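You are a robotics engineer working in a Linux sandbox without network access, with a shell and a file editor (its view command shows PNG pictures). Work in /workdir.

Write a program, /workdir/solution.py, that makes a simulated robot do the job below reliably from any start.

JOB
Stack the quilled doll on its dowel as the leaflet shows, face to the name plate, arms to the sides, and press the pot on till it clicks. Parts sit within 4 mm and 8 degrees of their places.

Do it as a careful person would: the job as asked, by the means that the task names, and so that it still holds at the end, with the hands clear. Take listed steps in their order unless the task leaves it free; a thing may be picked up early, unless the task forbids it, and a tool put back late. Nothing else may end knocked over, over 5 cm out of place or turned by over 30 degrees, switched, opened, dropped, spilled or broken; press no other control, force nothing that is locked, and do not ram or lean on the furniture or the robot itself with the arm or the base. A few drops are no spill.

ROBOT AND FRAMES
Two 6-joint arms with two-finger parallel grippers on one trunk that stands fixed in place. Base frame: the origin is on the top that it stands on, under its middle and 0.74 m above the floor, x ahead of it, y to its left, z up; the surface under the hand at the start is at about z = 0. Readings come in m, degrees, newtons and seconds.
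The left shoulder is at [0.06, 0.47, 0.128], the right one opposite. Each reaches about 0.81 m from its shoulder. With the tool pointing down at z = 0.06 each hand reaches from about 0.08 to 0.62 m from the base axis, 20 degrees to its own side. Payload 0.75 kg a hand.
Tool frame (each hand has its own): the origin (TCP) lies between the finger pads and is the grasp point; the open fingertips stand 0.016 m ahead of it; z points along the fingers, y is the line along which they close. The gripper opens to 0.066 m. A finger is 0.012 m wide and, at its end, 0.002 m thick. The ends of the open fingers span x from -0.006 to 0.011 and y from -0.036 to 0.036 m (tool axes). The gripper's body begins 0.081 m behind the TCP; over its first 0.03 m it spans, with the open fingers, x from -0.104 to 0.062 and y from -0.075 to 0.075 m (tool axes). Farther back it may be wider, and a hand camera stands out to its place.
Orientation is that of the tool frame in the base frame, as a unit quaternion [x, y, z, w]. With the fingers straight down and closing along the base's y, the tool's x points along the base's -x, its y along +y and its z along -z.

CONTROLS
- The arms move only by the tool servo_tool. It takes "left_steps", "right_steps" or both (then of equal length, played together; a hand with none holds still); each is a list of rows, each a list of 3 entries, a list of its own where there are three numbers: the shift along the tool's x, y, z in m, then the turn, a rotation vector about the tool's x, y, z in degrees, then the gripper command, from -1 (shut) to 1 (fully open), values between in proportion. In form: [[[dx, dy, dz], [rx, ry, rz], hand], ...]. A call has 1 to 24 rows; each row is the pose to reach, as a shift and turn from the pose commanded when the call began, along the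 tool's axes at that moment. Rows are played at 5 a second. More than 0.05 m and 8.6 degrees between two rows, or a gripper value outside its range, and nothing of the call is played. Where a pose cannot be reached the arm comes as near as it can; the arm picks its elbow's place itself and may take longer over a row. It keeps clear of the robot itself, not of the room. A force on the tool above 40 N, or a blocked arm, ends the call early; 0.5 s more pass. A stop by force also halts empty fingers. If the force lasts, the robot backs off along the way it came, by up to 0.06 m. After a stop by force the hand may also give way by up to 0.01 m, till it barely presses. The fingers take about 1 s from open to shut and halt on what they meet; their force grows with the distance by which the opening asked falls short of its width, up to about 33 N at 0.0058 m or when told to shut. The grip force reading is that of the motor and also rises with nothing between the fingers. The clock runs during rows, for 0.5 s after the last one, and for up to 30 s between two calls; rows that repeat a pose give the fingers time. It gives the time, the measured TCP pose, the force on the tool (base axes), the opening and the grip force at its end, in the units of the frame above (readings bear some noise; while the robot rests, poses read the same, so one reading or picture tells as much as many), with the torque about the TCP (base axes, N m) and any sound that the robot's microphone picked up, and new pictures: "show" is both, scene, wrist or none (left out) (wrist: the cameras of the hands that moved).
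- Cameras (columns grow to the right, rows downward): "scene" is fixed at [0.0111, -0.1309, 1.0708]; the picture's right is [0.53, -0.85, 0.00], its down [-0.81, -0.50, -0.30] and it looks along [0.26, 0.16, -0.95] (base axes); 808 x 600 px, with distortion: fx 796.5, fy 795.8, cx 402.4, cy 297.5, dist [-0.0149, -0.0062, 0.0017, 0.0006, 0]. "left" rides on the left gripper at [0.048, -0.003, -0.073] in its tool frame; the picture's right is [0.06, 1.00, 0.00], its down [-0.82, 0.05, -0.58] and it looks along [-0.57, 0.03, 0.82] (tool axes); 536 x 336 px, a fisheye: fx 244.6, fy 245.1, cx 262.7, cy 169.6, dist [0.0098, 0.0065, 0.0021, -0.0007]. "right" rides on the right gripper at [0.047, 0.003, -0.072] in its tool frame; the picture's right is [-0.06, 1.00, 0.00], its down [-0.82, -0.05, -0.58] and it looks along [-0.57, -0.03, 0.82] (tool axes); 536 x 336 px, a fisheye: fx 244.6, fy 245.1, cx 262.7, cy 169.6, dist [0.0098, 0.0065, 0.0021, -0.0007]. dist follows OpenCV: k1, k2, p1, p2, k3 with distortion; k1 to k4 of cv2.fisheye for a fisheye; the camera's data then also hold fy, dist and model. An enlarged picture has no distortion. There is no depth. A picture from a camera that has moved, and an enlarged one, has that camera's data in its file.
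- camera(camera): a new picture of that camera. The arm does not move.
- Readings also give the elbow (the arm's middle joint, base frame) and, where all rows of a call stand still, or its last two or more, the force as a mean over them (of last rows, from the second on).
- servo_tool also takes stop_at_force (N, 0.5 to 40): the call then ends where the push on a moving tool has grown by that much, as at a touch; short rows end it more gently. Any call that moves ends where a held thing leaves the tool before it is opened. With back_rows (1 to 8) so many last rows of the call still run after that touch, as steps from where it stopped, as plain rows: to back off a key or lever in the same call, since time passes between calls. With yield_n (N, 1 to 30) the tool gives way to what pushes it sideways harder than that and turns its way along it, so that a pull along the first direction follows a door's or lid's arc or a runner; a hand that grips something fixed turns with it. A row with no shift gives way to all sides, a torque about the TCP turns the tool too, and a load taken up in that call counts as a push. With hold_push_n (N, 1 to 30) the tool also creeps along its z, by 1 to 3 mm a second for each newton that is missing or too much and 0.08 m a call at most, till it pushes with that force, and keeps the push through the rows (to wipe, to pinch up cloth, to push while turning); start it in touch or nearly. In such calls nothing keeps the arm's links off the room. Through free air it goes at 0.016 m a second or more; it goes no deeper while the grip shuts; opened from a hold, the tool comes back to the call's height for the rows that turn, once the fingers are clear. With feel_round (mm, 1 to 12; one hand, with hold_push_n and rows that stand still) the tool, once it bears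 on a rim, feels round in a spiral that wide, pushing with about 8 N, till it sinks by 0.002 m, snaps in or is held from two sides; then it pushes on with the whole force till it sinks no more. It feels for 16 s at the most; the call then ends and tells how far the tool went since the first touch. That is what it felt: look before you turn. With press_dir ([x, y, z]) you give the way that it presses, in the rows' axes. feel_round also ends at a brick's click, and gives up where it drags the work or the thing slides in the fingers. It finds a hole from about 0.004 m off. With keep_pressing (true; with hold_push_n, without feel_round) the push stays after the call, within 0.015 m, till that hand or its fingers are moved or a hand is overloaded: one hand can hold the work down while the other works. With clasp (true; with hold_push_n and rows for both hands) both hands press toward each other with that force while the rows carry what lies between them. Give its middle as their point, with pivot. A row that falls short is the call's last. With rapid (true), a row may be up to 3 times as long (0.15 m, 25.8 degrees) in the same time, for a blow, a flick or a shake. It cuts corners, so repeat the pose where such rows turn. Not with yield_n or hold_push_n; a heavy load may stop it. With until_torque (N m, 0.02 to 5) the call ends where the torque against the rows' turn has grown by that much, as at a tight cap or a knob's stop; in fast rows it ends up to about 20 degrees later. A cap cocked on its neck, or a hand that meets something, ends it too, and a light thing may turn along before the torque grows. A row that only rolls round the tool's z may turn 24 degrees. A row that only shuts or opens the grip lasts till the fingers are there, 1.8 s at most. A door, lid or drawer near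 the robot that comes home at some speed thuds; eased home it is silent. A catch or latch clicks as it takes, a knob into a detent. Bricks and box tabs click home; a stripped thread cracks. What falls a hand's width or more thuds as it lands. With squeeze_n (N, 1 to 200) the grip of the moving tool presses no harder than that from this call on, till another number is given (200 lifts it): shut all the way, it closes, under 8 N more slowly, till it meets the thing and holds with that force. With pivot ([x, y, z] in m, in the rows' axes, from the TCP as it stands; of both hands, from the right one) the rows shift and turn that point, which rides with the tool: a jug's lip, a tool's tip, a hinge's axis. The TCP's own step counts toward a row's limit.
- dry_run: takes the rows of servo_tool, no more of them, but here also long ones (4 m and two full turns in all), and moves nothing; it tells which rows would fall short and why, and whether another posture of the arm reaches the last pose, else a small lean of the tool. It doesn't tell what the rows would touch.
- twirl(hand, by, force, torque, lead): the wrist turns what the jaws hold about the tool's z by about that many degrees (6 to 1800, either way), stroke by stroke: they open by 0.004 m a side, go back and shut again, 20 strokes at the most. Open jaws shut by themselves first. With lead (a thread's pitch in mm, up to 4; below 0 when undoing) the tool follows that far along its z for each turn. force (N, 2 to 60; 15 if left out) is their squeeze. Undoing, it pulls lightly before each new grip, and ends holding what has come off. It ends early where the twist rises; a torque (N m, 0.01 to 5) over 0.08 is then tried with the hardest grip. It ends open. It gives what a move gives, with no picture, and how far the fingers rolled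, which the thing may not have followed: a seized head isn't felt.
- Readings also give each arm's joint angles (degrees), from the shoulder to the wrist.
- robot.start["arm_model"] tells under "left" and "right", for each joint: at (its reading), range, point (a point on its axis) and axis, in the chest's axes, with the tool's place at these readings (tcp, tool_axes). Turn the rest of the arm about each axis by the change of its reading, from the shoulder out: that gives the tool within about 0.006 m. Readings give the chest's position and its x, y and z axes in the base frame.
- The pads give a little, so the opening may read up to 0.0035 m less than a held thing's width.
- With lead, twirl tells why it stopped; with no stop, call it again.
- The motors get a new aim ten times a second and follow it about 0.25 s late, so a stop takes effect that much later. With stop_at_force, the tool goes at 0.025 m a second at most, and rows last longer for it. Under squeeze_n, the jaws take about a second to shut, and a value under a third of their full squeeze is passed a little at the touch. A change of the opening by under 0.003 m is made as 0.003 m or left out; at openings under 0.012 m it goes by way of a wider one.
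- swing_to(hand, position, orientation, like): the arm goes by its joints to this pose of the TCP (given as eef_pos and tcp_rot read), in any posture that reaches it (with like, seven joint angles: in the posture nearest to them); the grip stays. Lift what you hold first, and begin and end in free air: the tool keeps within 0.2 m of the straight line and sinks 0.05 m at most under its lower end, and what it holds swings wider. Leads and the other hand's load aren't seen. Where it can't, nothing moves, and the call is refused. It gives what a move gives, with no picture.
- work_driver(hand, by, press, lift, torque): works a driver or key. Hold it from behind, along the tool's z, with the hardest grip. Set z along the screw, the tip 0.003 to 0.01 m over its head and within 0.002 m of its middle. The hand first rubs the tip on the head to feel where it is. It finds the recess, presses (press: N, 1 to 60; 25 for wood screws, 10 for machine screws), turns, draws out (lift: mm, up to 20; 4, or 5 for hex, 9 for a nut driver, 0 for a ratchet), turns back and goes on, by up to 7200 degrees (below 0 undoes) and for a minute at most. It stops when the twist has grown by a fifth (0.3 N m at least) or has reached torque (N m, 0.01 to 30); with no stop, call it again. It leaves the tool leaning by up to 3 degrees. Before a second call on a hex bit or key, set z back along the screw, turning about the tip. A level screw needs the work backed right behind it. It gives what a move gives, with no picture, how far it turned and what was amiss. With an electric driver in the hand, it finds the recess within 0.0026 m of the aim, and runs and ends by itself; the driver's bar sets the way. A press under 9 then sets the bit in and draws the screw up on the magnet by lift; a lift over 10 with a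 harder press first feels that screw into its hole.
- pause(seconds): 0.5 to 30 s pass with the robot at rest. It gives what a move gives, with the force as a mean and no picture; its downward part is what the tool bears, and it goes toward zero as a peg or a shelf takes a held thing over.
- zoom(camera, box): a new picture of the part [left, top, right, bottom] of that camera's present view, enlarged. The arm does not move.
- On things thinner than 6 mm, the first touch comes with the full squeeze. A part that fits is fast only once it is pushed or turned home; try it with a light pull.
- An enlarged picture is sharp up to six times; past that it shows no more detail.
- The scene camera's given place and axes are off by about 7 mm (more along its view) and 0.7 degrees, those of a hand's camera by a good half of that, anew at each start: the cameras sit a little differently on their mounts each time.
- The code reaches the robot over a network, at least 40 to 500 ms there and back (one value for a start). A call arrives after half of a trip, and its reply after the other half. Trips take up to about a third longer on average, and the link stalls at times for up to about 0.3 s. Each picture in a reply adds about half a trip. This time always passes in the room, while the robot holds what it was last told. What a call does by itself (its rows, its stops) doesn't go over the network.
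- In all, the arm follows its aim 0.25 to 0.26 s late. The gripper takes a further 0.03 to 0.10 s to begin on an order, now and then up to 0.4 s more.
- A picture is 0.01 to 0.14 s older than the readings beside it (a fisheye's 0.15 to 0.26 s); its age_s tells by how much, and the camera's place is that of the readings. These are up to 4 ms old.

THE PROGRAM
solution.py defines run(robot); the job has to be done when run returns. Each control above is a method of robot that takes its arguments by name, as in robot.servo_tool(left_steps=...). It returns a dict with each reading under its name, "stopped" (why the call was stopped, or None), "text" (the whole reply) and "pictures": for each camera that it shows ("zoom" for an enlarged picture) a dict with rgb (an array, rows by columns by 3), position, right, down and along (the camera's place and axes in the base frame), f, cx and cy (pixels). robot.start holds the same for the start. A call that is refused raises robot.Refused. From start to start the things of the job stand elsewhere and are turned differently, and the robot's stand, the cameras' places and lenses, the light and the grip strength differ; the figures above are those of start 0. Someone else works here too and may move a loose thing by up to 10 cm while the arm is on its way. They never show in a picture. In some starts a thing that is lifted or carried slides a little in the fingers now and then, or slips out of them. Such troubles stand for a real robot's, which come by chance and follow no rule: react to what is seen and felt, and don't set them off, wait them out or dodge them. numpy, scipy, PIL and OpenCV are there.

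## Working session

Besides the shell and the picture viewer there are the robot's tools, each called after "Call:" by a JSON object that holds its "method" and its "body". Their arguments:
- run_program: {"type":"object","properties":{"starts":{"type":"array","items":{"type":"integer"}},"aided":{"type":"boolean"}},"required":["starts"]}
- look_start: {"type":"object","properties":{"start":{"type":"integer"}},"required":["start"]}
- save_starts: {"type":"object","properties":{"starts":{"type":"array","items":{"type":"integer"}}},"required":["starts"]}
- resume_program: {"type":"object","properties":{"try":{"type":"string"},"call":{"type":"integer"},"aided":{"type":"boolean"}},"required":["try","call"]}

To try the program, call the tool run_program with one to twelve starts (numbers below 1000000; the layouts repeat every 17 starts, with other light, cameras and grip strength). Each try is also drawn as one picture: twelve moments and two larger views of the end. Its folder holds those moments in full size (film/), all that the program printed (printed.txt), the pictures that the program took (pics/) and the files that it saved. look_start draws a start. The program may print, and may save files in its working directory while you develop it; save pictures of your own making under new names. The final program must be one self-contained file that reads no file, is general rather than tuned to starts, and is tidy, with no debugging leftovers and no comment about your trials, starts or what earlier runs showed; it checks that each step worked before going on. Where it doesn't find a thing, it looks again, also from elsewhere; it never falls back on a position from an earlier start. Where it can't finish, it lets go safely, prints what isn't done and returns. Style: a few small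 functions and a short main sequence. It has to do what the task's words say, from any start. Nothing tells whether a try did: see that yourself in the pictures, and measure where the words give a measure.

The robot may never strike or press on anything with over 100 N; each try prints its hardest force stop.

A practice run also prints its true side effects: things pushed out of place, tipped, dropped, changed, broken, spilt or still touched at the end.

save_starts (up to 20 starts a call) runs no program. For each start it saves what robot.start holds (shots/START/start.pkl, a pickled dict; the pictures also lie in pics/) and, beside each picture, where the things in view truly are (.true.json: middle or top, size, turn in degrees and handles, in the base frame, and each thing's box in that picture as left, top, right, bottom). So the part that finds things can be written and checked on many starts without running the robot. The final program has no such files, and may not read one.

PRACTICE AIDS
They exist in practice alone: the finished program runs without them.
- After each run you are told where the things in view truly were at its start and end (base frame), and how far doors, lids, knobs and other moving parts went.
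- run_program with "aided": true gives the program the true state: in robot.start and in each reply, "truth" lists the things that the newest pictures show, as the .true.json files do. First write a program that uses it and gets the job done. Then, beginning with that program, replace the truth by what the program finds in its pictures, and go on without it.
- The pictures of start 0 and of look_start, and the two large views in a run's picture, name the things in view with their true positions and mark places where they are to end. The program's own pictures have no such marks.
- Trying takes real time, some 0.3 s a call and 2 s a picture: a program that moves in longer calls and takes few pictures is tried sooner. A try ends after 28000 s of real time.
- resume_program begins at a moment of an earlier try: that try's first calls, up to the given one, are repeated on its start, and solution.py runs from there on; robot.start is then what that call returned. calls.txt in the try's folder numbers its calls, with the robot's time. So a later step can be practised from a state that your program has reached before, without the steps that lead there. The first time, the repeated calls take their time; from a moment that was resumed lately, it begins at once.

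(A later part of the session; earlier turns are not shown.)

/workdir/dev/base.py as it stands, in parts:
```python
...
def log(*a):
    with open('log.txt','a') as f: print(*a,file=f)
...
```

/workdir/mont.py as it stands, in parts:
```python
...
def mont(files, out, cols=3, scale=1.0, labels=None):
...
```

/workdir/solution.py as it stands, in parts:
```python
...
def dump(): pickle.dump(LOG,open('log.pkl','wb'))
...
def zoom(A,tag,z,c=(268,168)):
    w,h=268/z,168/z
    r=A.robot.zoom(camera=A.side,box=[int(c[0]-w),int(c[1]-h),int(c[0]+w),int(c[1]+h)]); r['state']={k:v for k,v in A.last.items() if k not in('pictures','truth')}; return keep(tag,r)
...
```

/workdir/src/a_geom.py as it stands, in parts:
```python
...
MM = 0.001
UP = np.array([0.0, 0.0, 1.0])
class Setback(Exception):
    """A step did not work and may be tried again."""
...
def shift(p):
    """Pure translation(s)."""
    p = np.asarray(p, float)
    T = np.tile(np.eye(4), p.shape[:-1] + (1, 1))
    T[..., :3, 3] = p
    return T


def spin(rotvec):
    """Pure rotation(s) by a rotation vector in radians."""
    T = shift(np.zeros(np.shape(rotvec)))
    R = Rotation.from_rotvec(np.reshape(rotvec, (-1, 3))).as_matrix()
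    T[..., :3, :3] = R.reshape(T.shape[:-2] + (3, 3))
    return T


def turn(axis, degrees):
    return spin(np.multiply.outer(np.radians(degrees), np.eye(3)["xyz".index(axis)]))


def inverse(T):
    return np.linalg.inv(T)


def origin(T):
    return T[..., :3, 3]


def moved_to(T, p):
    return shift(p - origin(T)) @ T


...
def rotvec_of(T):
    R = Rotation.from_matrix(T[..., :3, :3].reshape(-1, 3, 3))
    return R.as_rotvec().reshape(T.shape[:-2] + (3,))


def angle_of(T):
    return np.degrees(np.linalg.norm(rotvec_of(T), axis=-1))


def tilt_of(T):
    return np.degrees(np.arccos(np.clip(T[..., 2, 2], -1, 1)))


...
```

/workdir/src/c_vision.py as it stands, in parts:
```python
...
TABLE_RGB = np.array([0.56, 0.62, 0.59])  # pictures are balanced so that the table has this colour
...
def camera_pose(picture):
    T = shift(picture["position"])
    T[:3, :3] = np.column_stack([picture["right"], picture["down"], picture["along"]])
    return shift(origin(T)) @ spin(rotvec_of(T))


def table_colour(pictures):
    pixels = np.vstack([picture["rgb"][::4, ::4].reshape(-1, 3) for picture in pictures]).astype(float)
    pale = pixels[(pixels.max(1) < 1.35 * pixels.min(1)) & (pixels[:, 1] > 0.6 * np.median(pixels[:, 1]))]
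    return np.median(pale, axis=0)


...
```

```bash
cd /workdir && cat dev/e4.py && cat dev/an4.py dev/an5.py dev/an6.py dev/t1.py; cat mont.py
```

```text
SURVEY=[(0.30,0.30,0.24,30,15),(0.20,0.30,0.26,110,30),(0.36,0.32,0.26,150,35),(0.36,0.18,0.26,110,25),(0.26,0.04,0.25,150,30),(0.18,0.14,0.23,100,40),(0.2,0.2,0.24,-40,15),(0.24,0.24,0.24,-110,30)]
def run(robot):
    A={s:Arm(robot,s) for s in SH}; T=things(robot.start); keep('start',robot.start)
    rng=np.random.default_rng(1)
    A['left'].go([0.27,0.42,0.25]); A['right'].go([0.27,-0.42,0.25])
    for side,sg in (('left',-1),('right',1)):
        a=A[side]; h,t=180,0
        for x,y,z,phi,t1 in SURVEY:
            g=np.array([x,-sg*y,z]); d=g-SH[side]; h1=180+np.degrees(np.arctan2(d[1],d[0]))-sg*phi
            travel(a,g-tool_R(h1,t1)@GP,h,h1,t,t1); h,t=h1,t1
            a.read(robot.pause(seconds=0.5)); log(side,a.p-(g-tool_R(h1,t1)@GP),a.q,a.last['stopped'])
            zoom(a,'survey'+side,1.4,(263,168))
        travel(a,[0.27,-0.42*sg,0.2],h,180,t,0)
        for g in(1,0.2,-0.5):
            a.setgrip(g,3); zoom(a,'fing'+side,2,(263,168))
        a.setgrip(1,3)
    R0=tool_R(100,29); p0=np.array([0.27,-0.12,0.24]); travel(a,p0,180,100,0,29)
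    a.read(robot.swing_to(hand='right',position=p0.tolist(),orientation=Rot.from_matrix(R0).as_quat().tolist())); c=p0.copy(); rec=[]
    for i in range(40):
        d=rng.normal(size=3)*(0.012 if i<14 else 0.003)-(c-p0)*0.3; c=c+d
        a.rows([[(R0.T@d).tolist(),[0,0,0],1]]); rec.append((c.copy(),R0,a.p,a.R,a.last['time_s'],0,a.f))
        if i<14:
            for s in ((0.5,0.5,1,3) if i<4 else (0.5,)):
                a.read(robot.pause(seconds=s)); rec.append((c.copy(),R0,a.p,a.R,a.last['time_s'],1,a.f))
    keep('rec',rec); h,t=100,29
    for n in ['doll head','bodice coil','pair of arms']:
        c=np.array(T[n]['centre']); d=c-SH['right']; az=np.degrees(np.arctan2(d[1],d[0]))
        travel(a,[c[0],c[1],0.24],h,az+50,t,29); h,t=az+50,29
        for dh,t1,dz in((0,29,0.09),(0,29,0.045),(20,0,0.04),(-20,-15,0.04)):
            if n=='pair of arms' and t1<20: continue
            R=tool_R(h+dh,t1); put(a,c+dz*R@[0.48,0,-0.877],R,2,hold=1); zoom(a,n,3,(263,130))
        put(a,[c[0],c[1],0.24],tool_R(h,29),1)
    dump()
import sys,pickle,time; sys.path[:0]=['/workdir','/workdir/dev']
from fit0 import *
from base import things
from scipy.optimize import least_squares
from scipy.sparse.csgraph import connected_components
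from scipy.sparse import coo_matrix
def feats(v):
    hsv=cv2.cvtColor(cv2.blur(v.rgb,(5,5))/255,cv2.COLOR_RGB2HSV)
    m=((abs(hsv[...,0]-32)<7)&(hsv[...,1]>0.35)&(hsv[...,1]<0.66)&(hsv[...,2]>.25)).astype(np.uint8); m=cv2.erode(cv2.morphologyEx(m,cv2.MORPH_OPEN,np.ones((25,25))),np.ones((9,9)))
    k,d=cv2.SIFT_create(0,contrastThreshold=0.004).detectAndCompute(v.raw[...,0].copy(),m)
    uv=np.array([x.pt for x in k])-0.25; r=np.c_[(uv-v.c)/v.f,np.ones(len(uv))]@v.R.T
    return uv,d,(v.pos-r*(v.pos[2]/r[:,2:]))[:,:2]
def tracks(V):
    F=[feats(v) for v in V]; off=np.cumsum([0]+[len(f[0]) for f in F]); E=[]; bf=cv2.BFMatcher(); cnt=[]
    for i in range(len(V)):
        for j in range(i):
            near=(np.linalg.norm(F[i][2][:,None]-F[j][2],axis=2)<0.12).astype(np.uint8)
            M=np.array([(m[0].queryIdx,m[0].trainIdx) for m in bf.knnMatch(F[i][1],F[j][1],k=2,mask=near) if len(m)==2 and m[0].distance<0.8*m[1].distance])
            if len(M)<12: cnt.append(0); continue
            H,ok=cv2.findHomography(F[i][0][M[:,0]],F[j][0][M[:,1]],cv2.RANSAC,1.0); ok=ok.ravel()>0; cnt.append(ok.sum())
            if ok.sum()>=12: E.append(M[ok]+[off[i],off[j]])
    print('feats',np.diff(off).mean(),'matches',np.percentile(cnt,[10,50,90]))
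    E=np.vstack(E); n,lab=connected_components(coo_matrix((np.ones(len(E)),E.T),shape=(off[-1],)*2),directed=False)
    cam=np.repeat(np.arange(len(V)),np.diff(off)); uv=np.vstack([f[0] for f in F]); c=np.bincount(lab); ok=(c[lab]>=4)&(c[lab]<=len(V))
    return cam[ok],np.unique(lab[ok],return_inverse=True)[1],uv[ok]
out={}
for run in ['006_start13','006_start7']:
    L=pickle.load(open(f'/workdir/runs/{run}/log.pkl','rb'))
    V=[View(r['pictures']['zoom']) for t,r in L[1:]]
    out[run]=tracks(V); print(np.bincount(out[run][0]))
pickle.dump(out,open('/workdir/v/tr.pkl','wb'))
import sys,pickle,time; sys.path[:0]=['/workdir','/workdir/dev']
from fit0 import *
from base import things
from scipy.optimize import least_squares
TR=pickle.load(open('/workdir/v/tr.pkl','rb')); J6=[0,1,3,4,5,6]
def fk(side,q):
    s=-1 if side=='left' else 1; q=np.atleast_2d(q); e=lambda a,x:Rot.from_euler(a,x[:,None]).as_matrix()
    R1=e('z',s*q[:,0]); R2=R1@e('y',q[:,1]); R3=R2@e('y',q[:,2]); R4=R3@e('z',s*q[:,3]); R5=R4@e('y',q[:,4]); R6=R5@e('z',s*q[:,5])
    sh=np.array([0.06,-s*0.47,0.128]); el=sh+R2@[0.06,0,0.3]; wr=el+R3@[0,0,0.3]; tcp=wr+R6@[0,0,0.2]
    ax=[R1[:,:,2],R1[:,:,1],R1[:,:,1],s*R3[:,:,2],R4[:,:,1],s*R5[:,:,2]]; pt=[sh,sh,el,wr,wr,wr]
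    ms=[(0.8,(sh+el)/2,1),(0.8,(el+wr)/2,2),(0.8,wr+R6@[-0.01,0,0.07],5)]
    tau=np.stack([sum(m*(np.cross(c-pt[j],[0,0,-9.8])*ax[j]).sum(1) for m,c,l in ms if l>=j) for j in range(6)],1)
    return R6,tcp,tau,np.stack([np.c_[np.cross(ax[j]*(s if j==0 else 1),tcp-pt[j]),ax[j]*(s if j==0 else 1)] for j in range(6)],2)
if __name__=='__main__':
 RES={}
 for run,(cam,tid,uv) in TR.items():
    L=pickle.load(open(f'/workdir/runs/{run}/log.pkl','rb'))[1:]
    V=[View(r['pictures']['zoom']) for t,r in L]; side=[t for t,r in L]
    Q=np.radians([np.array(r['state'][t+'_joint angles'])[J6] for t,r in L]); tcp=np.array([r['state'][t+'_eef_pos'] for t,r in L])
    W=np.array([r['state'][t+'_wrist_force']+r['state'][t+'_moment'] for t,r in L])
    def FK(Q):
        a,b=fk('right',Q[:28]),fk('left',Q[28:]); return [np.concatenate([x,y]) for x,y in zip(a,b)]
    R0,p0,tau,Jac=FK(Q); print('fk err',abs(p0-tcp).max(0)*1000); ft=np.einsum('nij,ni->nj',Jac,W); print('fric',np.percentile(abs(ft),80,axis=0)); ft/=np.percentile(abs(ft),80,axis=0)
    mR=np.array([R0[i].T@V[i].R for i in range(56)]); mp=np.array([R0[i].T@(V[i].pos-p0[i]) for i in range(56)]); arm=np.arange(56)//28
    ray=np.c_[(uv-np.array([v.c for v in V])[cam])/V[0].f,np.ones(len(uv))]; cnt=np.bincount(tid)
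    def poses(x):
        x=x.reshape(2,-1)[arm]; R,p,_,_=FK(Q+x[:,:6]+x[:,12:18]*tau+x[:,18:24]*ft+x[:,24:30]*np.tanh(tau/0.03)+x[:,30:36]*(Q-Q.mean(0)))
        return R@Rot.from_rotvec(x[:,6:9]).as_matrix()@mR,p+np.einsum('nij,nj->ni',R,mp+x[:,9:12]),p,R
    def planeres(R,p):
        d=np.einsum('nij,nj->ni',R[cam],ray); P=(p[cam]+d*((0.008-p[cam,2])/d[:,2])[:,None])[:,:2]
        M=np.c_[np.bincount(tid,P[:,0]),np.bincount(tid,P[:,1])]/cnt[:,None]
        return ((P-M[tid])*1000*0.32/p[cam,2:]),M
    for name,on in [('off',[0,0,0,0]),('sag',[1,0,0,0]),('sag+fr',[1,1,0,0]),('sag+bl',[1,0,1,0]),('sag+gain',[1,0,0,1]),('all',[1,1,1,1])]:
        sig=np.tile(np.r_[[0.06]*6,[0.007]*3,[0.003]*3,np.repeat(np.array(on)*0.02+1e-7,6)],2)
        f=lambda y:np.r_[planeres(*poses(y*sig)[:2])[0].ravel()/0.5,y*3]
        s=least_squares(f,np.zeros(72),loss='soft_l1',max_nfev=15); x=s.x*sig; R,p,t,Rt=poses(x); r,M=planeres(R,p)
        print(run,name,'rms',np.median(abs(r))*1.48,'tcp err',(t-p0)[:28].mean(0)*1000,(t-p0)[28:].mean(0)*1000)
        if name in('off','all'):
            for a in x.reshape(2,-1): print('   ',np.degrees(a[:9]).round(1),(a[9:12]*1000).round(1),*([] if name=='off' else np.degrees(a[12:]).round(2).reshape(4,6)))
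        RES[run,name]=(R,p,M)
 pickle.dump(RES,open('/workdir/v/ba.pkl','wb'))
import sys,pickle,time; sys.path[:0]=['/workdir','/workdir/dev']
from fit0 import *
from mont import mont
ims=[]
def fingerplane(pic,tcp,Rt,sg,img,y=0.033):
    X,Z=np.meshgrid(np.arange(-0.04,0.04,0.0002),np.arange(-0.05,0.03,0.0002))
    P=np.stack([X,X*0+sg*y,Z],-1)@Rt.T+tcp; q=(P-pic['position'])@np.column_stack([pic['right'],pic['down'],pic['along']])
    r=np.hypot(q[...,0],q[...,1]); th=np.arctan2(r,q[...,2]); k=pic['dist']; td=th*(1+k[0]*th**2+k[1]*th**4+k[2]*th**6+k[3]*th**8)
    uv=np.stack([pic['cx']+pic['f']*td*q[...,0]/r,pic['cy']+pic['fy']*td*q[...,1]/r],-1)
    return sample(img,uv)
out=[]
for s in range(17):
    d=pickle.load(open(f'/workdir/shots/{s}/start.pkl','rb'))
    for side in('left','right'):
        pic=d['pictures'][side]; Rt=Rot.from_quat(d[side+'_tcp_rot']).as_matrix(); tcp=np.array(d[side+'_eef_pos']); c=Rt.T@(pic['position']-tcp)
        pts=[]
        for sg in(-1,1):
            im=np.nan_to_num(fingerplane(pic,tcp,Rt,sg,pic['rgb'].astype(np.float32)))
            m=(im.max(2)<70).astype(np.uint8); n,lab=cv2.connectedComponents(m); m=lab==np.bincount(lab[100:200][m[100:200]>0]).argmax()
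            zz,xx=np.nonzero(m); P=np.c_[xx*0.0002-0.04,zz*0+sg*0.033,zz*0.0002-0.05]
            pts.append(P[np.argmax(P[:,2]-0.6*P[:,0])])
            if s in(0,3) and side=='right':
                im=np.clip(im*1.8,0,255).astype(np.uint8)[:,:,::-1].copy(); im[::50]=(0,200,0); im[:,::50]=(0,200,0); im[250]=(0,0,255); im[:,200]=(0,0,255); ims.append(im)
        a,b=unit(pts[0]-c),unit(pts[1]-c); t=np.linalg.lstsq(np.c_[-a,b],[0,0.066,0],rcond=None)[0]; mid=c+(a*t[0]+b*t[1])/2
        out.append(np.r_[mid*1000,(b*t[1]-a*t[0])[[0,2]]*1000]); 
        if s<4: print(s,side,c,(Rt.T@pic['along']),pic['f'],out[-1])
out=np.array(out); print(np.median(out,0),np.median(abs(out-np.median(out,0)),0)*1.48)
mont(ims,'/workdir/v/a.png',4,1)
import sys,pickle,time; sys.path[:0]=['/workdir','/workdir/dev']
exec(''.join(open(f'/workdir/src/{f}.py').read() for f in('a_geom','b_models','c_vision')).replace("    if share < 0.4","    global LAST; LAST=sorted([np.round(f[1:3],2).tolist() for f in found],key=sum)[::-1]\n    if share < 0.0").replace("match < 0.55","match < -9"))
from mont import mont
from base import things
NAMES={'doll head':HEAD,'water pot':POT,'bodice coil':BODICE,'pair of arms':ARMS,'belt coil':LEAFLET_ORDER[6],'necklace coil':LEAFLET_ORDER[9],'head pad coil':LEAFLET_ORDER[11]}
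def draw(v,shape,T,half=110,z=1.5):
    im=np.clip(v.rgb[:,:,::-1]*255*(0.75+0.25*v.clear[...,None]),0,255).astype(np.uint8); c=v.project(origin(T))
    M=np.array([[z,0,z*(half-c[0])],[0,z,z*(half-c[1])]]); im=cv2.warpAffine(im,M,(int(2*half*z),)*2,flags=cv2.INTER_CUBIC)
    for u in v.project(transform(T,shape.outline(origin(inverse(T)@v.pose))[0])):
        u=M@np.r_[u,1]; cv2.circle(im,(int(u[0]+.5),int(u[1]+.5)),0,(0,255,0),-1)
    return im
if __name__=='__main__':
  ims=[];F=[]
  for run in('005_start13','007_start14','007_start0'):
    L=pickle.load(open(f'/workdir/runs/{run}/log.pkl','rb')); TH={}
    for t,r in L:
        if isinstance(r,dict): TH.update(things(r))
    gain=TABLE_RGB/table_colour([L[0][1]['pictures']['right']]); seen=set()
    for t,r in L:
        if t in NAMES and 'zoom' in r['pictures']:
            if run[2]=='5' and t in seen: continue
            seen.add(t)
            p=r['pictures']['zoom']; v=View(p,camera_pose(p),gain); t0=time.time()
            try: T=locate(v,NAMES[t],shift(TH[t]['centre']))
            except Setback as e: print(t,e); continue
            print(run,t,((origin(T)-TH[t]['centre'])*1000).round(1),'tilt',tilt_of(T).round(1),TH[t]['tilt'],'yaw',yaw_of(T).round(1),TH[t]['yaw'],LAST[0],LAST[2],'%.1fs'%(time.time()-t0))
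            ims.append(draw(v,NAMES[t],T,*((220,0.72) if t=='pair of arms' else (110,1.44)))); F.append((t,p,gain,T))
  mont(ims,'/workdir/v/a.png',6,1); pickle.dump(F,open('/workdir/v/fits.pkl','wb'))
import cv2, sys, numpy as np
def mont(files, out, cols=3, scale=1.0, labels=None):
    ims=[cv2.imread(f) if isinstance(f,str) else f for f in files]
    ims=[cv2.resize(i,None,fx=scale,fy=scale,interpolation=cv2.INTER_AREA if scale<1 else cv2.INTER_CUBIC) for i in ims]
    h=max(i.shape[0] for i in ims); w=max(i.shape[1] for i in ims)
    rows=(len(ims)+cols-1)//cols
    M=np.zeros((rows*h,cols*w,3),np.uint8)
    for k,i in enumerate(ims):
        r,c=divmod(k,cols); M[r*h:r*h+i.shape[0],c*w:c*w+i.shape[1]]=i
        l=labels[k] if labels else (files[k][-28:] if isinstance(files[k],str) else str(k))
        cv2.putText(M,l,(c*w+4,r*h+14),0,0.45,(0,0,0),3); cv2.putText(M,l,(c*w+4,r*h+14),0,0.45,(0,255,255),1)
    cv2.imwrite(out,M)
if __name__=='__main__':
    mont(sys.argv[4:],sys.argv[1],int(sys.argv[2]),float(sys.argv[3]))
```

View /workdir/start0/pics/000_scene.png

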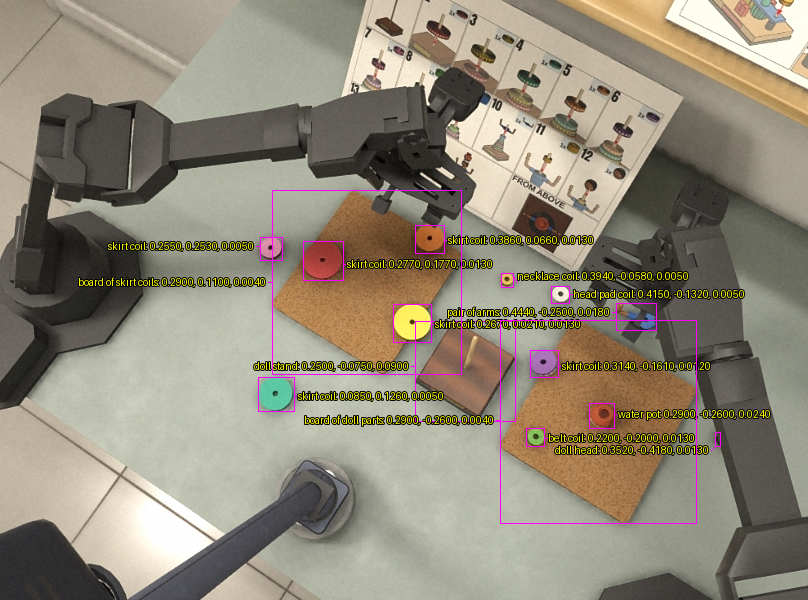

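```bash
cd /workdir && python -c "
import pickle,cv2,numpy as np
from mont import mont
L=pickle.load(open('runs/007_start0/log.pkl','rb'))
ims=[r['pictures']['zoom']['rgb'][:,:,::-1].copy() for t,r in L if t.startswith('survey') or t.startswith('fing')]
print([t for t,r in L])
mont(ims,'v/a.png',6,0.5)
r=L[1][1]; print({k:v for k,v in r['pictures']['zoom'].items() if k!='rgb'}); print(r['state']); print(r['truth'])
"; cat shots/0/pics/*scene.true.json | head -c 3000
```

```text
['start', 'surveyleft', 'surveyleft', 'surveyleft', 'surveyleft', 'surveyleft', 'surveyleft', 'surveyleft', 'surveyleft', 'fingleft', 'fingleft', 'fingleft', 'surveyright', 'surveyright', 'surveyright', 'surveyright', 'surveyright', 'surveyright', 'surveyright', 'surveyright', 'fingright', 'fingright', 'fingright', 'rec', 'doll head', 'doll head', 'doll head', 'doll head', 'bodice coil', 'bodice coil', 'bodice coil', 'bodice coil', 'pair of arms', 'pair of arms']
{'position': array([0.2755, 0.3051, 0.3311]), 'right': array([0.0366, 0.999 , 0.0243]), 'down': array([ 0.9388, -0.0427,  0.3418]), 'along': array([ 0.3424,  0.0103, -0.9395]), 'f': 243.9, 'cx': 268.3, 'cy': 271.4, 'age_s': 0.175}
{'stopped': None, 'text': 'time_s: 7.0\nleft_eef_pos: [0.3023, 0.3061, 0.2475]\nleft_tcp_rot: [0.046, 0.99, 0.01, -0.131]\nleft_wrist_force: [-6.4, 6.0, -4.6]\nleft_mean force: [-6.34, 5.18, -4.98]\nleft_moment: [-0.05, -0.11, -0.1]\nleft_width: 0.066\nleft_gripper_force: 0.0\nleft_joint angles: [30.1, -3.7, 0.0, 91.9, 6.1, 105.7, 25.6]\nleft_elbow: [0.0951, 0.4499, 0.431]\nright_eef_pos: [0.2704, -0.4172, 0.2486]\nright_tcp_rot: [-0.002, 1.0, -0.002, -0.006]\nright_wrist_force: [5.4, 4.3, 3.9]\nright_mean force: [5.36, 3.39, 3.64]\nright_moment: [0.06, -0.09, -0.1]\nright_width: 0.066\nright_gripper_force: 0.2\nright_joint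 angles: [14.1, -26.3, 0.0, 111.5, 0.0, 95.6, 13.8]\nright_elbow: [-0.0169, -0.4889, 0.4231]\nchest position: [-0.0002, 0.0001, 0.1278]\nchest axes: [[1.0, 0.0, 0.0], [0.0, 1.0, 0.0], [0.0, 0.0, 1.0]]', 'time_s': 7.0, 'left_eef_pos': [0.3023, 0.3061, 0.2475], 'left_tcp_rot': [0.046, 0.99, 0.01, -0.131], 'left_wrist_force': [-6.4, 6.0, -4.6], 'left_mean force': [-6.34, 5.18, -4.98], 'left_moment': [-0.05, -0.11, -0.1], 'left_width': 0.066, 'left_gripper_force': 0.0, 'left_joint angles': [30.1, -3.7, 0.0, 91.9, 6.1, 105.7, 25.6], 'left_elbow': [0.0951, 0.4499, 0.431], 'right_eef_pos': [0.2704, -0.4172, 0.2486], 'right_tcp_rot': [-0.002, 1.0, -0.002, -0.006], 'right_wrist_force': [5.4, 4.3, 3.9], 'right_mean force': [5.36, 3.39, 3.64], 'right_moment': [0.06, -0.09, -0.1], 'right_width': 0.066, 'right_gripper_force': 0.2, 'right_joint angles': [14.1, -26.3, 0.0, 111.5, 0.0, 95.6, 13.8], 'right_elbow': [-0.0169, -0.4889, 0.4231], 'chest position': [-0.0002, 0.0001, 0.1278], 'chest axes': [[1.0, 0.0, 0.0], [0.0, 1.0, 0.0], [0.0, 0.0, 1.0]]}
[{'name': 'doll stand', 'centre': [0.25, -0.075, 0.09], 'size': [0.1, 0.1, 0.179], 'yaw': -90.0, 'tilt': 0, 'foot_top_z': [0.0, 0.179]}, {'name': 'skirt coil', 'centre': [0.277, 0.177, 0.013], 'size': [0.056, 0.056, 0.01], 'yaw': 3.0, 'tilt': 0, 'foot_top_z': [0.008, 0.018]}, {'name': 'skirt coil', 'centre': [0.267, 0.021, 0.013], 'size': [0.051, 0.051, 0.01], 'yaw': -13.0, 'tilt': 0, 'foot_top_z': [0.008, 0.018]}, {'name': 'skirt coil', 'centre': [0.085, 0.126, 0.005], 'size': [0.046, 0.046, 0.01], 'yaw': -112.0, 'tilt': 0, 'foot_top_z': [0.0, 0.01]}, {'name': 'skirt coil', 'centre': [0.386, 0.066, 0.013], 'size': [0.041, 0.041, 0.01], 'yaw': 19.0, 'tilt': 0, 'foot_top_z': [0.008, 0.018]}, {'name': 'skirt coil', 'centre': [0.314, -0.161, 0.012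], 'size': [0.036, 0.036, 0.01], 'yaw': 163.0, 'tilt': 23, 'foot_top_z': [-0.002, 0.025]}, {'name': 'skirt coil', 'centre': [0.255, 0.253, 0.005], 'size': [0.031, 0.031, 0.01], 'yaw': -90.0, 'tilt': 0, 'foot_top_z': [0.0, 0.01]}, {'name': 'belt coil', 'centre': [0.22, -0.2, 0.013], 'size': [0.022, 0.022, 0.01], 'yaw': -90.0, 'tilt': 0, 'foot_top_z': [0.008, 0.018]}, {'name': 'bodice coil', 'centre': [0.399, -0.381, 0.013], 'size': [0.027, 0.027, 0.02], 'yaw': 18.0, 'tilt': 81, 'foot_top_z': [-0.008, 0.033]}, {'name': 'pair of arms', 'centre': [0.444, -0.25, 0.018], 'size': [0.09, 0.027, 0.035], 'yaw': 101.0, 'tilt': 0, 'foot_top_z': [0.0, 0.035]}, {'name': 'necklace coil', 'centre': [0.394, -0.058, 0.005], 'size': [0.017, 0.017, 0.009], 'yaw': 96.0, 'tilt': 0, 'foot_top_z': [0.0, 0.009]}, {'name': 'doll head', 'centre': [0.352, -0.418, 0.013], 'size': [0.028, 0.036, 0.026], 'yaw': 143.0, 'tilt': 0, 'foot_top_z': [0.0, 0.026]}, {'name': 'head pad coil', 'centre': [0.415, -0.132, 0.005], 'size': [0.023, 0.023, 0.009], 'yaw': 172.0, 'tilt': 0, 'foot_top_z': [0.0, 0.009]}, {'name': 'water pot', 'centre': [0.29, -0.26, 0.024], 'size': [0.031, 0.031, 0.031], 'yaw': -90.0, 'tilt': 0, 'foot_top_z': [0.008, 0.039]}, {'name': 'board of doll parts', 'centre': [0.29, -0.26, 0.004], 'size': [0.19, 0.21, 0.008], 'yaw': -90.0, 'tilt': 0, 'foot_top_z': [0.0, 0.008]}, {'name': 'board of skirt coils', 'centre': [0.29, 0.11, 0.004], 'size': [0.19, 0.21, 0.008], 'yaw': -90.0, 'tilt': 0, 'foot_top_z': [0.0, 0.008]}]
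{"time_s": 0.0, "things": [{"name": "doll stand", "centre": [0.25, -0.075, 0.09], "size": [0.1, 0.1, 0.179], "yaw": -90.0, "tilt": 0, "foot_top_z": [0.0, 0.179], "box": [415, 321, 515, 421]}, {"name": "skirt coil", "centre": [0.277, 0.177, 0.013], "size": [0.056, 0.056, 0.01], "yaw": 3.0, "tilt": 0, "foot_top_z": [0.008, 0.018], "box": [303, 241, 343, 280]}, {"name": "skirt coil", "centre": [0.267, 0.021, 0.013], "size": [0.051, 0.051, 0.01], "yaw": -13.0, "tilt": 0, "foot_top_z": [0.008, 0.018], "box": [393, 304, 431, 342]}, {"name": "skirt coil", "centre": [0.085, 0.126, 0.005], "size": [0.046, 0.046, 0.01], "yaw": -112.0, "tilt": 0, "foot_top_z": [0.0, 0.01], "box": [258, 377, 294, 411]}, {"name": "skirt coil", "centre": [0.386, 0.066, 0.013], "size": [0.041, 0.041, 0.01], "yaw": 19.0, "tilt": 0, "foot_top_z": [0.008, 0.018], "box": [415, 225, 444, 253]}, {"name": "skirt coil", "centre": [0.314, -0.161, 0.012], "size": [0.036, 0.036, 0.01], "yaw": 163.0, "tilt": 23, "foot_top_z": [-0.002, 0.025], "box": [530, 350, 558, 377]}, {"name": "skirt coil", "centre": [0.255, 0.253, 0.005], "size": [0.031, 0.031, 0.01], "yaw": -90.0, "tilt": 0, "foot_top_z": [0.0, 0.01], "box": [260, 237, 282, 260]}, {"name": "belt coil", "centre": [0.22, -0.2, 0.013], "size": [0.022, 0.022, 0.01], "yaw": -90.0, "tilt": 0, "foot_top_z": [0.008, 0.018], "box": [526, 428, 544, 446]}, {"name": "bodice coil", "centre": [0.399, -0.381, 0.013], "size": [0.027, 0.027, 0.02], "yaw": 18.0, "tilt": 81, "foot_top_z": [-0.008, 0.033]}, {"name": "pair of arms", "centre": [0.444, -0.25, 0.018], "size": [0.09, 0.027, 0.035], "yaw": 101.0, "tilt": 0, "foot_top_z": [0.0, 0.035], "box": [616, 303, 656, 330]}, {"name": "necklace coil", "centre": [0.394, -0.058, 0.005], "size": [0.017, 0.017, 0.009], "yaw": 96.0,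 "tilt": 0, "foot_top_z": [0.0, 0.009], "box": [501, 273, 513, 287]}, {"name": "doll head", "centre": [0.352, -0.418, 0.013], "size": [0.028, 0.036, 0.026], "yaw": 143.0, "tilt": 0, "foot_top_z": [0.0, 0.026], "box": [715, 432, 720, 446]}, {"name": "head pad coil", "centre": [0.415, -0.132, 0.005], "size": [0.023, 0.023, 0.009], "yaw": 172.0, "tilt": 0, "foot_top_z": [0.0, 0.009], "box": [551, 286, 569, 303]}, {"name": "water pot", "centre": [0.29, -0.26, 0.024], "size": [0.031, 0.031, 0.031], "yaw": -90.0, "tilt": 0, "foot_top_z": [0.008, 0.039], "box": [589, 403, 614, 428]}, {"name": "board of skirt coils", "centre": [0.29, 0.11, 0.004], "size": [0.19, 0.21, 0.008], "yaw": -90.0, "tilt": 0, "foot_top_z": [0.0, 0.008], "box": [272, 190, 461, 374]}, {"name": "board of doll parts", "centre": [0.29, -0.26, 0.004], "size": [0.19, 0.21, 0.008], "yaw": -90.0, "tilt": 0, "foot_top_z": [0.0, 0.008], "box": [500, 320, 696, 523]}]}
```

View /workdir/v/a.png

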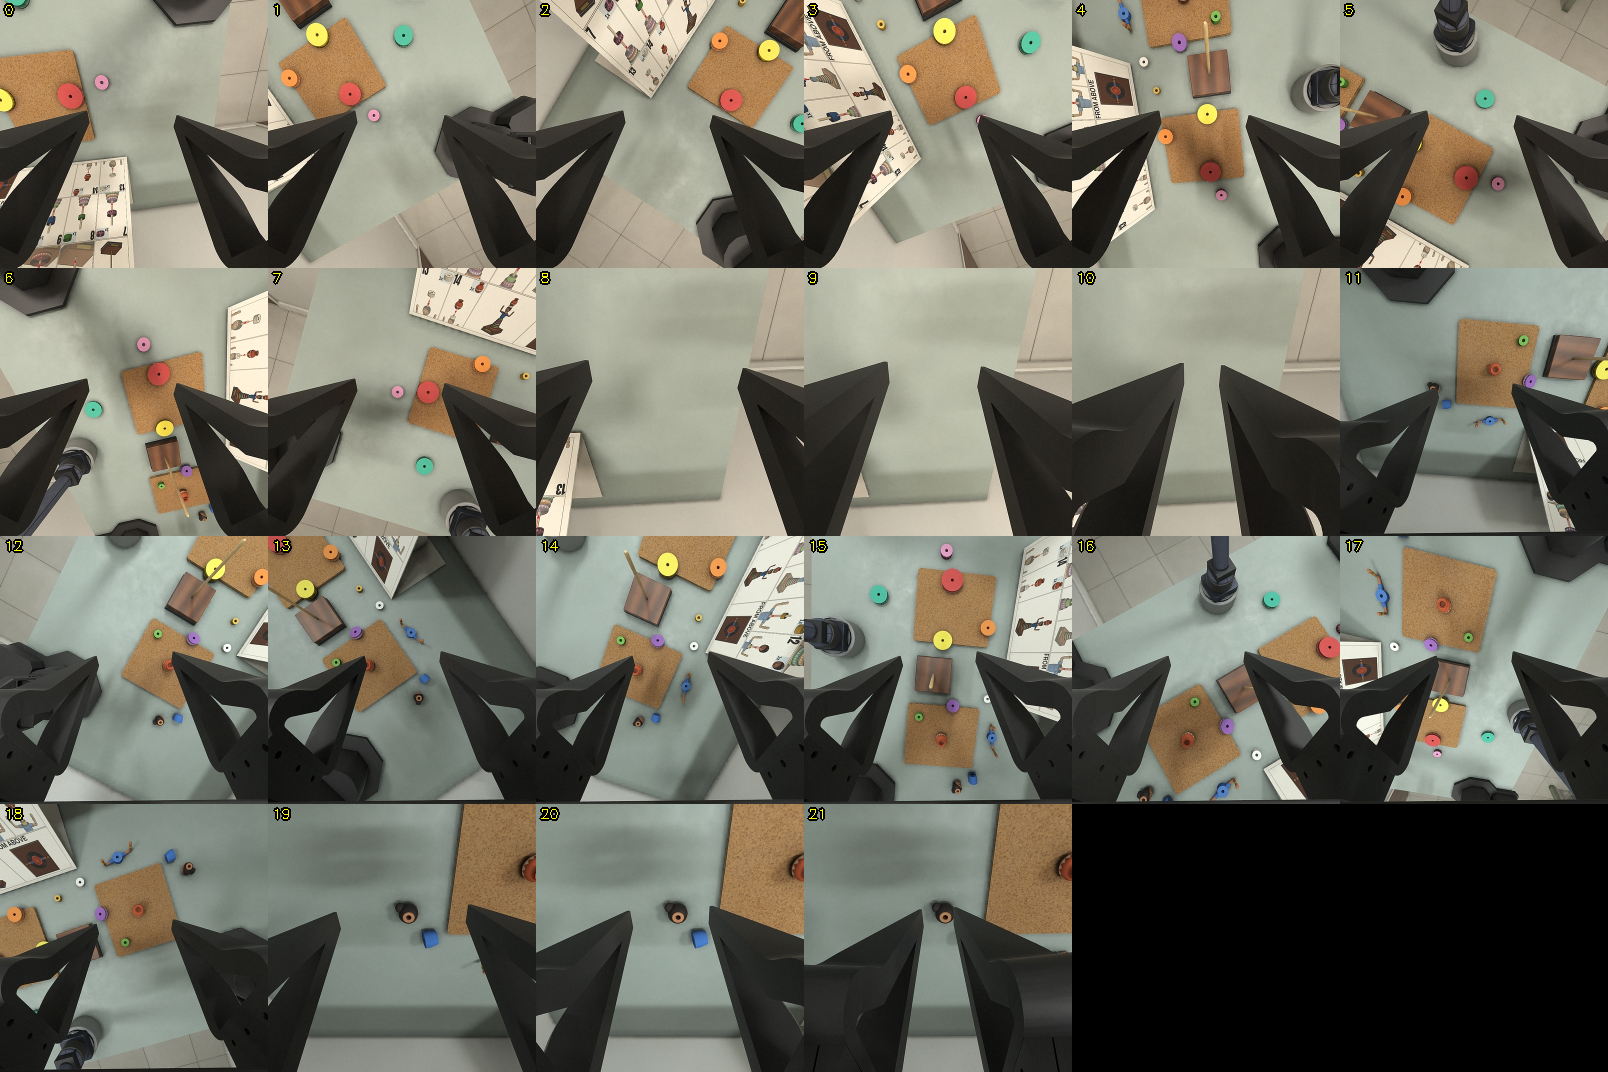

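```bash
cd /workdir && cat > src/d_arm.py <<'EOF'
# ---------------------------------------------------------------- the arms

UPPER_ARM, FOREARM, HAND_LENGTH = np.array([0.06, 0, 0.3]), 0.3, 0.2
JOINT_RANGE = np.array([(-150, -98, 25, -160, 18, -168), (150, 66, 170, 160, 121, 168)])  # with margins
SAG = np.array([0, 0.7, 0.9, 0, 0, 0])  # degrees that the joints hang below their command
OPEN = 66 * MM


def tool_pose(shoulder, joints):
    q = np.moveaxis(joints, -1, 0)
    return (shift(shoulder) @ turn("z", q[0]) @ turn("y", q[1]) @ shift(UPPER_ARM) @ turn("y", q[2])
            @ shift(FOREARM * UP) @ turn("z", q[3]) @ turn("y", q[4]) @ turn("z", q[5]) @ shift(HAND_LENGTH * UP))


def joint_angles(shoulder, T):
    """Joint angles for tool pose(s); a pose beyond reach gives a stretched arm."""
    x, y, z = np.moveaxis(origin(T) - HAND_LENGTH * T[..., :3, 2] - shoulder, -1, 0)
    upper, span = np.linalg.norm(UPPER_ARM), np.sqrt(x * x + y * y + z * z)
    rise, fall = (np.degrees(np.arccos(np.clip((a * a + span * span - b * b) / (2 * a * span), -1, 1)))
                  for a, b in ((upper, FOREARM), (FOREARM, upper)))
    swing, lean = np.degrees([np.arctan2(y, x), np.arctan2(np.hypot(x, y), z)])
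    crank = np.degrees(np.arctan2(UPPER_ARM[0], UPPER_ARM[2]))
    W = turn("y", -lean - fall) @ turn("z", -swing) @ T
    twist, roll = np.degrees([np.arctan2(W[..., 1, 2], W[..., 0, 2]), np.arctan2(W[..., 2, 1], -W[..., 2, 0])])
    return np.stack([swing, lean - rise - crank, rise + fall + crank, twist, tilt_of(W), roll], -1)


def hand_turn(heading, tilt):
    """Fingers down, the camera's side toward the heading and raised by the tilt."""
    return turn("z", heading) @ turn("y", np.negative(tilt)) @ turn("x", 180)


class Arm:
    """An arm with its gripper and camera. Its poses are the true ones, as far as it is calibrated."""

    def __init__(self, robot, side):
        self.robot, self.side, self.sign = robot, side, 1 if side == "left" else -1
        self.shoulder = np.array([0.06, 0.47 * self.sign, 0.128])
        self.offsets = np.zeros(6)  # true joint angles less their readings
        self.play, self.slack = np.zeros(6), np.zeros(6)  # friction's dead band, and the command's place in it
        self.opening = OPEN
        self.read(robot.start)
        picture = robot.start["pictures"][side]
        self.mount = self.stated_mount = inverse(self.pose) @ camera_pose(picture)
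        self.gain = TABLE_RGB / table_colour([picture])

    def read(self, reply):
        turned = spin(Rotation.from_quat(reply[f"{self.side}_tcp_rot"]).as_rotvec())
        self.readings = joint_angles(self.shoulder, shift(reply[f"{self.side}_eef_pos"]) @ turned)
        self.width, self.reply = reply[f"{self.side}_width"], reply

    @property
    def joints(self):
        return self.readings + self.offsets

    @property
    def pose(self):
        return tool_pose(self.shoulder, self.joints)

    def leeway(self, poses):
        """Degrees left to the nearest joint limit; below 0 for a pose out of reach."""
        q = joint_angles(self.shoulder, poses) - self.offsets
        return np.minimum(q - JOINT_RANGE[0], JOINT_RANGE[1] - q).min(-1)

    def servo(self, steps, **options):
        grip = float(2 * self.opening / OPEN - 1)
        rows = [[origin(T).tolist(), np.degrees(rotvec_of(T)).tolist(), grip] for T in steps]
        self.read(self.robot.servo_tool(**{f"{self.side}_steps": rows}, **options))

    def follow(self, path, **options):
        """Play up to 24 rows of joint angles, leading each joint by its dead band."""
        before, slack, commands = self.joints, self.slack, []
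        for q, change in zip(path, np.diff([before, *path], axis=0)):
            slack = np.where(abs(change) > 0.02, np.sign(change) * self.play, slack)
            commands.append(q + slack)
        poses = tool_pose(self.shoulder, np.array([before + self.slack, *commands]) - self.offsets - SAG)
        self.servo(inverse(poses[0]) @ poses[1:], **options)
        stuck = np.clip(commands[-1] - self.joints, -self.play, self.play)
        self.slack = np.where(abs(self.joints - before) > 0.15, slack, stuck)

    def measure_play(self):
        """Rock all joints to and fro; the motion that gets lost is twice their dead band."""
        self.follow([self.joints + 2] * 2)
        aim = self.joints - 2
        self.follow([aim] * 2)
        self.play = np.clip((self.joints - aim) / 2, 0, 1)
        self.slack = -self.play

    def swing(self, pose):
        """Go to a pose by the joints."""
        path = np.linspace(self.joints, joint_angles(self.shoulder, pose), 21)
        poses = tool_pose(self.shoulder, path)
        steps = inverse(poses[:-1]) @ poses[1:]
        count = int(20 * max(np.linalg.norm(origin(steps), axis=1).max() / 0.034, angle_of(steps).max() / 5.8)) + 1
        for rows in np.array_split(np.linspace(path[0], path[-1], count + 1)[1:], -(-count // 24)):
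            self.follow(rows)
            if self.reply["stopped"]:
                raise Setback(f"the {self.side} arm was stopped: {self.reply['stopped']}")

    def line(self, pose, stride=0.025, **options):
        """Go straight to a pose."""
        start = self.pose
        way, twist = origin(pose) - origin(start), rotvec_of(pose @ inverse(start))
        count = min(int(max(np.linalg.norm(way) / stride, np.linalg.norm(twist) / 0.08)) + 1, 24)
        share = np.linspace(0, 1, count + 1)[1:, None]
        poses = moved_to(spin(share * twist) @ start, origin(start) + share * way)
        self.follow(joint_angles(self.shoulder, poses), **options)

    def settle(self, pose, tolerance=0.5 * MM):
        """Go straight to a pose and correct what the soft joints leave over."""
        for _ in range(6):
            self.line(pose)
            if np.linalg.norm(origin(pose) - origin(self.pose)) < tolerance:
                break

    def set_opening(self, opening, **options):
        self.opening = min(opening, OPEN)
        self.servo([np.eye(4)] * 2, **options)

    def photograph(self, zoom, middle=(268, 168)):
        half = np.array([268, 168]) / zoom
        middle = np.clip(middle, half, [536, 336] - half)
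        box = np.r_[middle - half, middle + half].astype(int).tolist()
        return self.robot.zoom(camera=self.side, box=box)["pictures"]["zoom"]


EOF
cat > dev/logtools.py <<'EOF'


import pickle, time, os
np.set_printoptions(precision=4, suppress=True, linewidth=170)
def log(*a):
    with open('log.txt', 'a') as f: print(*a, file=f)
def things(r):
    t = r.get('truth', []); t = t if isinstance(t, list) else t['things']
    return {(x['name'] + (str(int(round(x['size'][0] * 1000))) if x['name'] == 'skirt coil' else '')): x for x in t}
EOF
cat > dev/e5.py <<'EOF'
SURVEY=[(0.30,0.30,0.24,30,15),(0.20,0.30,0.26,110,30),(0.36,0.32,0.26,150,35),(0.36,0.18,0.26,110,25),(0.26,0.04,0.25,150,30),(0.18,0.14,0.23,100,40),(0.2,0.2,0.24,-40,15),(0.24,0.24,0.24,-110,30)]
def run(robot):
    arms=[Arm(robot,s) for s in('left','right')]; out={'start':robot.start}
    for a in arms:
        a.measure_play(); log(a.side,'play',a.play)
        a.swing(shift([0.27,0.42*a.sign,0.25])@hand_turn(180,0))
    for a in arms:
        out[a.side]=[]
        for x,y,z,phi,t in SURVEY:
            g=np.array([x,a.sign*y,z]); d=g-a.shoulder; T=shift(g)@hand_turn(180+np.degrees(np.arctan2(d[1],d[0]))+a.sign*phi,t)
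            a.swing(T); errs=[]
            for i in range(5):
                errs.append(np.linalg.norm(origin(T)-origin(a.pose))*1000); a.line(T)
            out[a.side].append(a.photograph(1.4))
            p=a.play; a.play=a.slack=np.zeros(6); a.measure_play(); log(a.side,a.joints.round(0),np.round(errs,1),a.play.round(2),a.reply['time_s']); a.play=p; a.slack=-p
        a.swing(shift([0.27,0.42*a.sign,0.25])@hand_turn(180,0))
    pickle.dump(out,open('survey.pkl','wb'))
EOF
cat src/a_geom.py src/b_models.py src/c_vision.py src/d_arm.py dev/logtools.py dev/e5.py > solution.py
python - <<'EOF'
import pickle
exec(open('/workdir/solution.py').read())
class R: pass
for s in range(0,17,2):
    r=R(); r.start=pickle.load(open(f'/workdir/shots/{s}/start.pkl','rb'))
    for side in('left','right'):
        a=Arm(r,side); q=np.array(r.start[side+'_joint angles'])[[0,1,3,4,5,6]]*([-1,1,1,-1,1,-1] if side=='left' else 1)
        print(s,side,(a.readings-q).round(2),origin(a.mount),r.start['chest position'])
EOF
```

```text
0 left [-0.02 -0.11  0.1   0.06  0.01  0.01] [ 0.0473 -0.0027 -0.0735] [-0.0002, 0.0001, 0.1278]
0 right [ 0.02 -0.01  0.05 -0.04  0.06 -0.02] [ 0.0475  0.0028 -0.0723] [-0.0002, 0.0001, 0.1278]
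2 left [-0.04 -0.07 -0.02  0.08  0.09  0.01] [ 0.0484 -0.0026 -0.0735] [-0.0001, 0.0001, 0.1281]
2 right [ 0.01 -0.05  0.04 -0.   -0.04 -0.04] [ 0.0464  0.0026 -0.0725] [-0.0001, 0.0001, 0.1281]
4 left [ 0.03 -0.25  0.32 -0.01 -0.14 -0.05] [ 0.0482 -0.0033 -0.0733] [0.0001, -0.0, 0.128]
4 right [ 0.02 -0.02 -0.04 -0.09  0.    0.05] [ 0.0472  0.0028 -0.0732] [0.0001, -0.0, 0.128]
6 left [-0.07 -0.05  0.03  0.12  0.02 -0.02] [ 0.0472 -0.0027 -0.0737] [0.0001, 0.0, 0.1279]
6 right [-0.06 -0.05 -0.06  0.06 -0.   -0.  ] [ 0.0486  0.0031 -0.0733] [0.0001, 0.0, 0.1279]
8 left [-0.04 -0.15  0.09  0.09 -0.   -0.11] [ 0.0485 -0.0032 -0.0736] [-0.0001, -0.0001, 0.128]
8 right [-0.01 -0.03 -0.02 -0.02 -0.01  0.04] [ 0.047   0.0027 -0.0733] [-0.0001, -0.0001, 0.128]
10 left [-0.   -0.24  0.28  0.1  -0.16 -0.05] [ 0.0471 -0.0027 -0.0735] [-0.0001, -0.0, 0.1279]
10 right [ 0.03 -0.05 -0.03 -0.1   0.05  0.09] [ 0.0486  0.0027 -0.0731] [-0.0001, -0.0, 0.1279]
12 left [ 0.01 -0.13  0.06  0.09  0.01 -0.04] [ 0.0485 -0.0029 -0.0737] [-0.0, 0.0, 0.1282]
12 right [ 0.04 -0.05  0.03 -0.05  0.04 -0.02] [ 0.0473  0.0024 -0.0732] [-0.0, 0.0, 0.1282]
14 left [-0.02 -0.07  0.01  0.08  0.01  0.03] [ 0.0478 -0.0024 -0.0735] [0.0002, -0.0001, 0.1281]
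14 right [ 0.   -0.09  0.04 -0.09 -0.05  0.05] [ 0.0481  0.0024 -0.0733] [0.0002, -0.0001, 0.1281]
16 left [-0.01 -0.19  0.16  0.04  0.01 -0.04] [ 0.0475 -0.0027 -0.0733] [-0.0003, 0.0001, 0.1281]
16 right [ 0.04 -0.06  0.02 -0.06  0.03  0.17] [ 0.0482  0.0026 -0.0732] [-0.0003, 0.0001, 0.1281]
```

Call:
{"method": "run_program", "body": {"starts": [6,12], "aided": true}}

```text
start 6: the program crashed; ended at 5 s after 3 calls; force stops 0; side effects: none; picture: runs/008_start6/film.png
truly, at the start (base frame, m): doll stand middle [0.125, -0.011, 0.09], turned -99.0 degrees; skirt coil middle [0.235, 0.337, 0.005], turned 20.0 degrees; skirt coil middle [0.13, 0.093, 0.013], turned 8.0 degrees; skirt coil middle [0.259, 0.046, 0.009], turned 53.0 degrees; skirt coil middle [0.037, 0.197, 0.005], turned -149.0 degrees; skirt coil middle [0.163, 0.218, 0.013], turned -53.0 degrees; skirt coil middle [0.155, 0.313, 0.005], turned -56.0 degrees; belt coil middle [0.144, -0.128, 0.013], turned -169.0 degrees; bodice coil middle [0.157, -0.262, 0.018], turned -10.0 degrees; pair of arms middle [0.398, -0.281, 0.018], turned -81.0 degrees; necklace coil middle [0.283, -0.156, 0.013], turned -93.0 degrees; doll head middle [0.27, -0.087, 0.013], turned 131.0 degrees; head pad coil middle [0.163, -0.356, 0.005], turned 29.0 degrees; water pot middle [0.203, -0.219, 0.024], turned -93.0 degrees; doll leaflet middle [0.421, 0.125, 0.133], turned -86.0 degrees; board of doll parts middle [0.203, -0.219, 0.004], turned -93.0 degrees
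truly, at the end (base frame, m): doll stand middle [0.125, -0.011, 0.09], turned -99.0 degrees; skirt coil middle [0.235, 0.337, 0.005], turned 20.0 degrees; skirt coil middle [0.13, 0.093, 0.013], turned 8.0 degrees; skirt coil middle [0.259, 0.046, 0.009], turned 53.0 degrees; skirt coil middle [0.037, 0.197, 0.005], turned -149.0 degrees; skirt coil middle [0.163, 0.218, 0.013], turned -53.0 degrees; skirt coil middle [0.155, 0.313, 0.005], turned -56.0 degrees; belt coil middle [0.144, -0.128, 0.013], turned -169.0 degrees; bodice coil middle [0.157, -0.262, 0.018], turned -10.0 degrees; pair of arms middle [0.398, -0.281, 0.018], turned -81.0 degrees; necklace coil middle [0.283, -0.156, 0.013], turned -93.0 degrees; doll head middle [0.27, -0.087, 0.013], turned 131.0 degrees; head pad coil middle [0.163, -0.356, 0.005], turned 29.0 degrees; water pot middle [0.203, -0.219, 0.024], turned -93.0 degrees; doll leaflet middle [0.421, 0.125, 0.133], turned -86.0 degrees; board of doll parts middle [0.203, -0.219, 0.004], turned -93.0 degrees
Traceback (most recent call last):
  File "solution.py", line 594, in run
    a.swing(shift([0.27,0.42*a.sign,0.25])@hand_turn(180,0))
    ~~~~~~~^^^^^^^^^^^^^^^^^^^^^^^^^^^^^^^^^^^^^^^^^^^^^^^^^
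  File "solution.py", line 551, in swing
    raise Setback(f"the {self.side} arm was stopped: {self.reply['stopped']}")
<run_path>.Setback: the left arm was stopped: stopped in row 8 (left hand): the arm was blocked; the commanded pose is now the measured one

start 12: the program ran to its end; ended at 169 s after 156 calls; force stops 0; side effects: none; picture: runs/008_start12/film.png
truly, at the start (base frame, m): doll stand middle [0.187, -0.045, 0.09], turned -93.0 degrees; skirt coil middle [0.06, 0.168, 0.005], turned -118.0 degrees; skirt coil middle [0.131, 0.067, 0.01], turned 40.0 degrees; skirt coil middle [0.258, 0.318, 0.005], turned -13.0 degrees; skirt coil middle [0.062, 0.278, 0.005], turned 123.0 degrees; skirt coil middle [0.308, -0.069, 0.005], turned -57.0 degrees; skirt coil middle [0.302, 0.119, 0.013], turned 22.0 degrees; belt coil middle [0.209, -0.165, 0.013], turned 109.0 degrees; bodice coil middle [0.329, -0.13, 0.018], turned -83.0 degrees; pair of arms middle [0.345, -0.318, 0.022], turned 144.0 degrees; necklace coil middle [0.129, -0.353, 0.005], turned -57.0 degrees; doll head middle [0.35, -0.001, 0.013], turned 84.0 degrees; head pad coil middle [0.443, -0.158, 0.005], turned -84.0 degrees; water pot middle [0.24, -0.21, 0.024], turned -90.0 degrees; doll leaflet middle [0.493, 0.114, 0.133], turned -90.0 degrees; board of skirt coils middle [0.259, 0.141, 0.004], turned -94.0 degrees
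truly, at the end (base frame, m): doll stand middle [0.187, -0.045, 0.09], turned -93.0 degrees; skirt coil middle [0.06, 0.168, 0.005], turned -118.0 degrees; skirt coil middle [0.131, 0.067, 0.01], turned 40.0 degrees; skirt coil middle [0.258, 0.318, 0.005], turned -13.0 degrees; skirt coil middle [0.062, 0.278, 0.005], turned 123.0 degrees; skirt coil middle [0.308, -0.069, 0.005], turned -57.0 degrees; skirt coil middle [0.302, 0.119, 0.013], turned 22.0 degrees; belt coil middle [0.209, -0.165, 0.013], turned 109.0 degrees; bodice coil middle [0.329, -0.13, 0.018], turned -83.0 degrees; pair of arms middle [0.345, -0.318, 0.022], turned 144.0 degrees; necklace coil middle [0.129, -0.353, 0.005], turned -57.0 degrees; doll head middle [0.35, -0.001, 0.013], turned 84.0 degrees; head pad coil middle [0.443, -0.158, 0.005], turned -84.0 degrees; water pot middle [0.24, -0.21, 0.024], turned -90.0 degrees; board of doll parts middle [0.24, -0.21, 0.004], turned -90.0 degrees; board of skirt coils middle [0.259, 0.141, 0.004], turned -94.0 degrees
```

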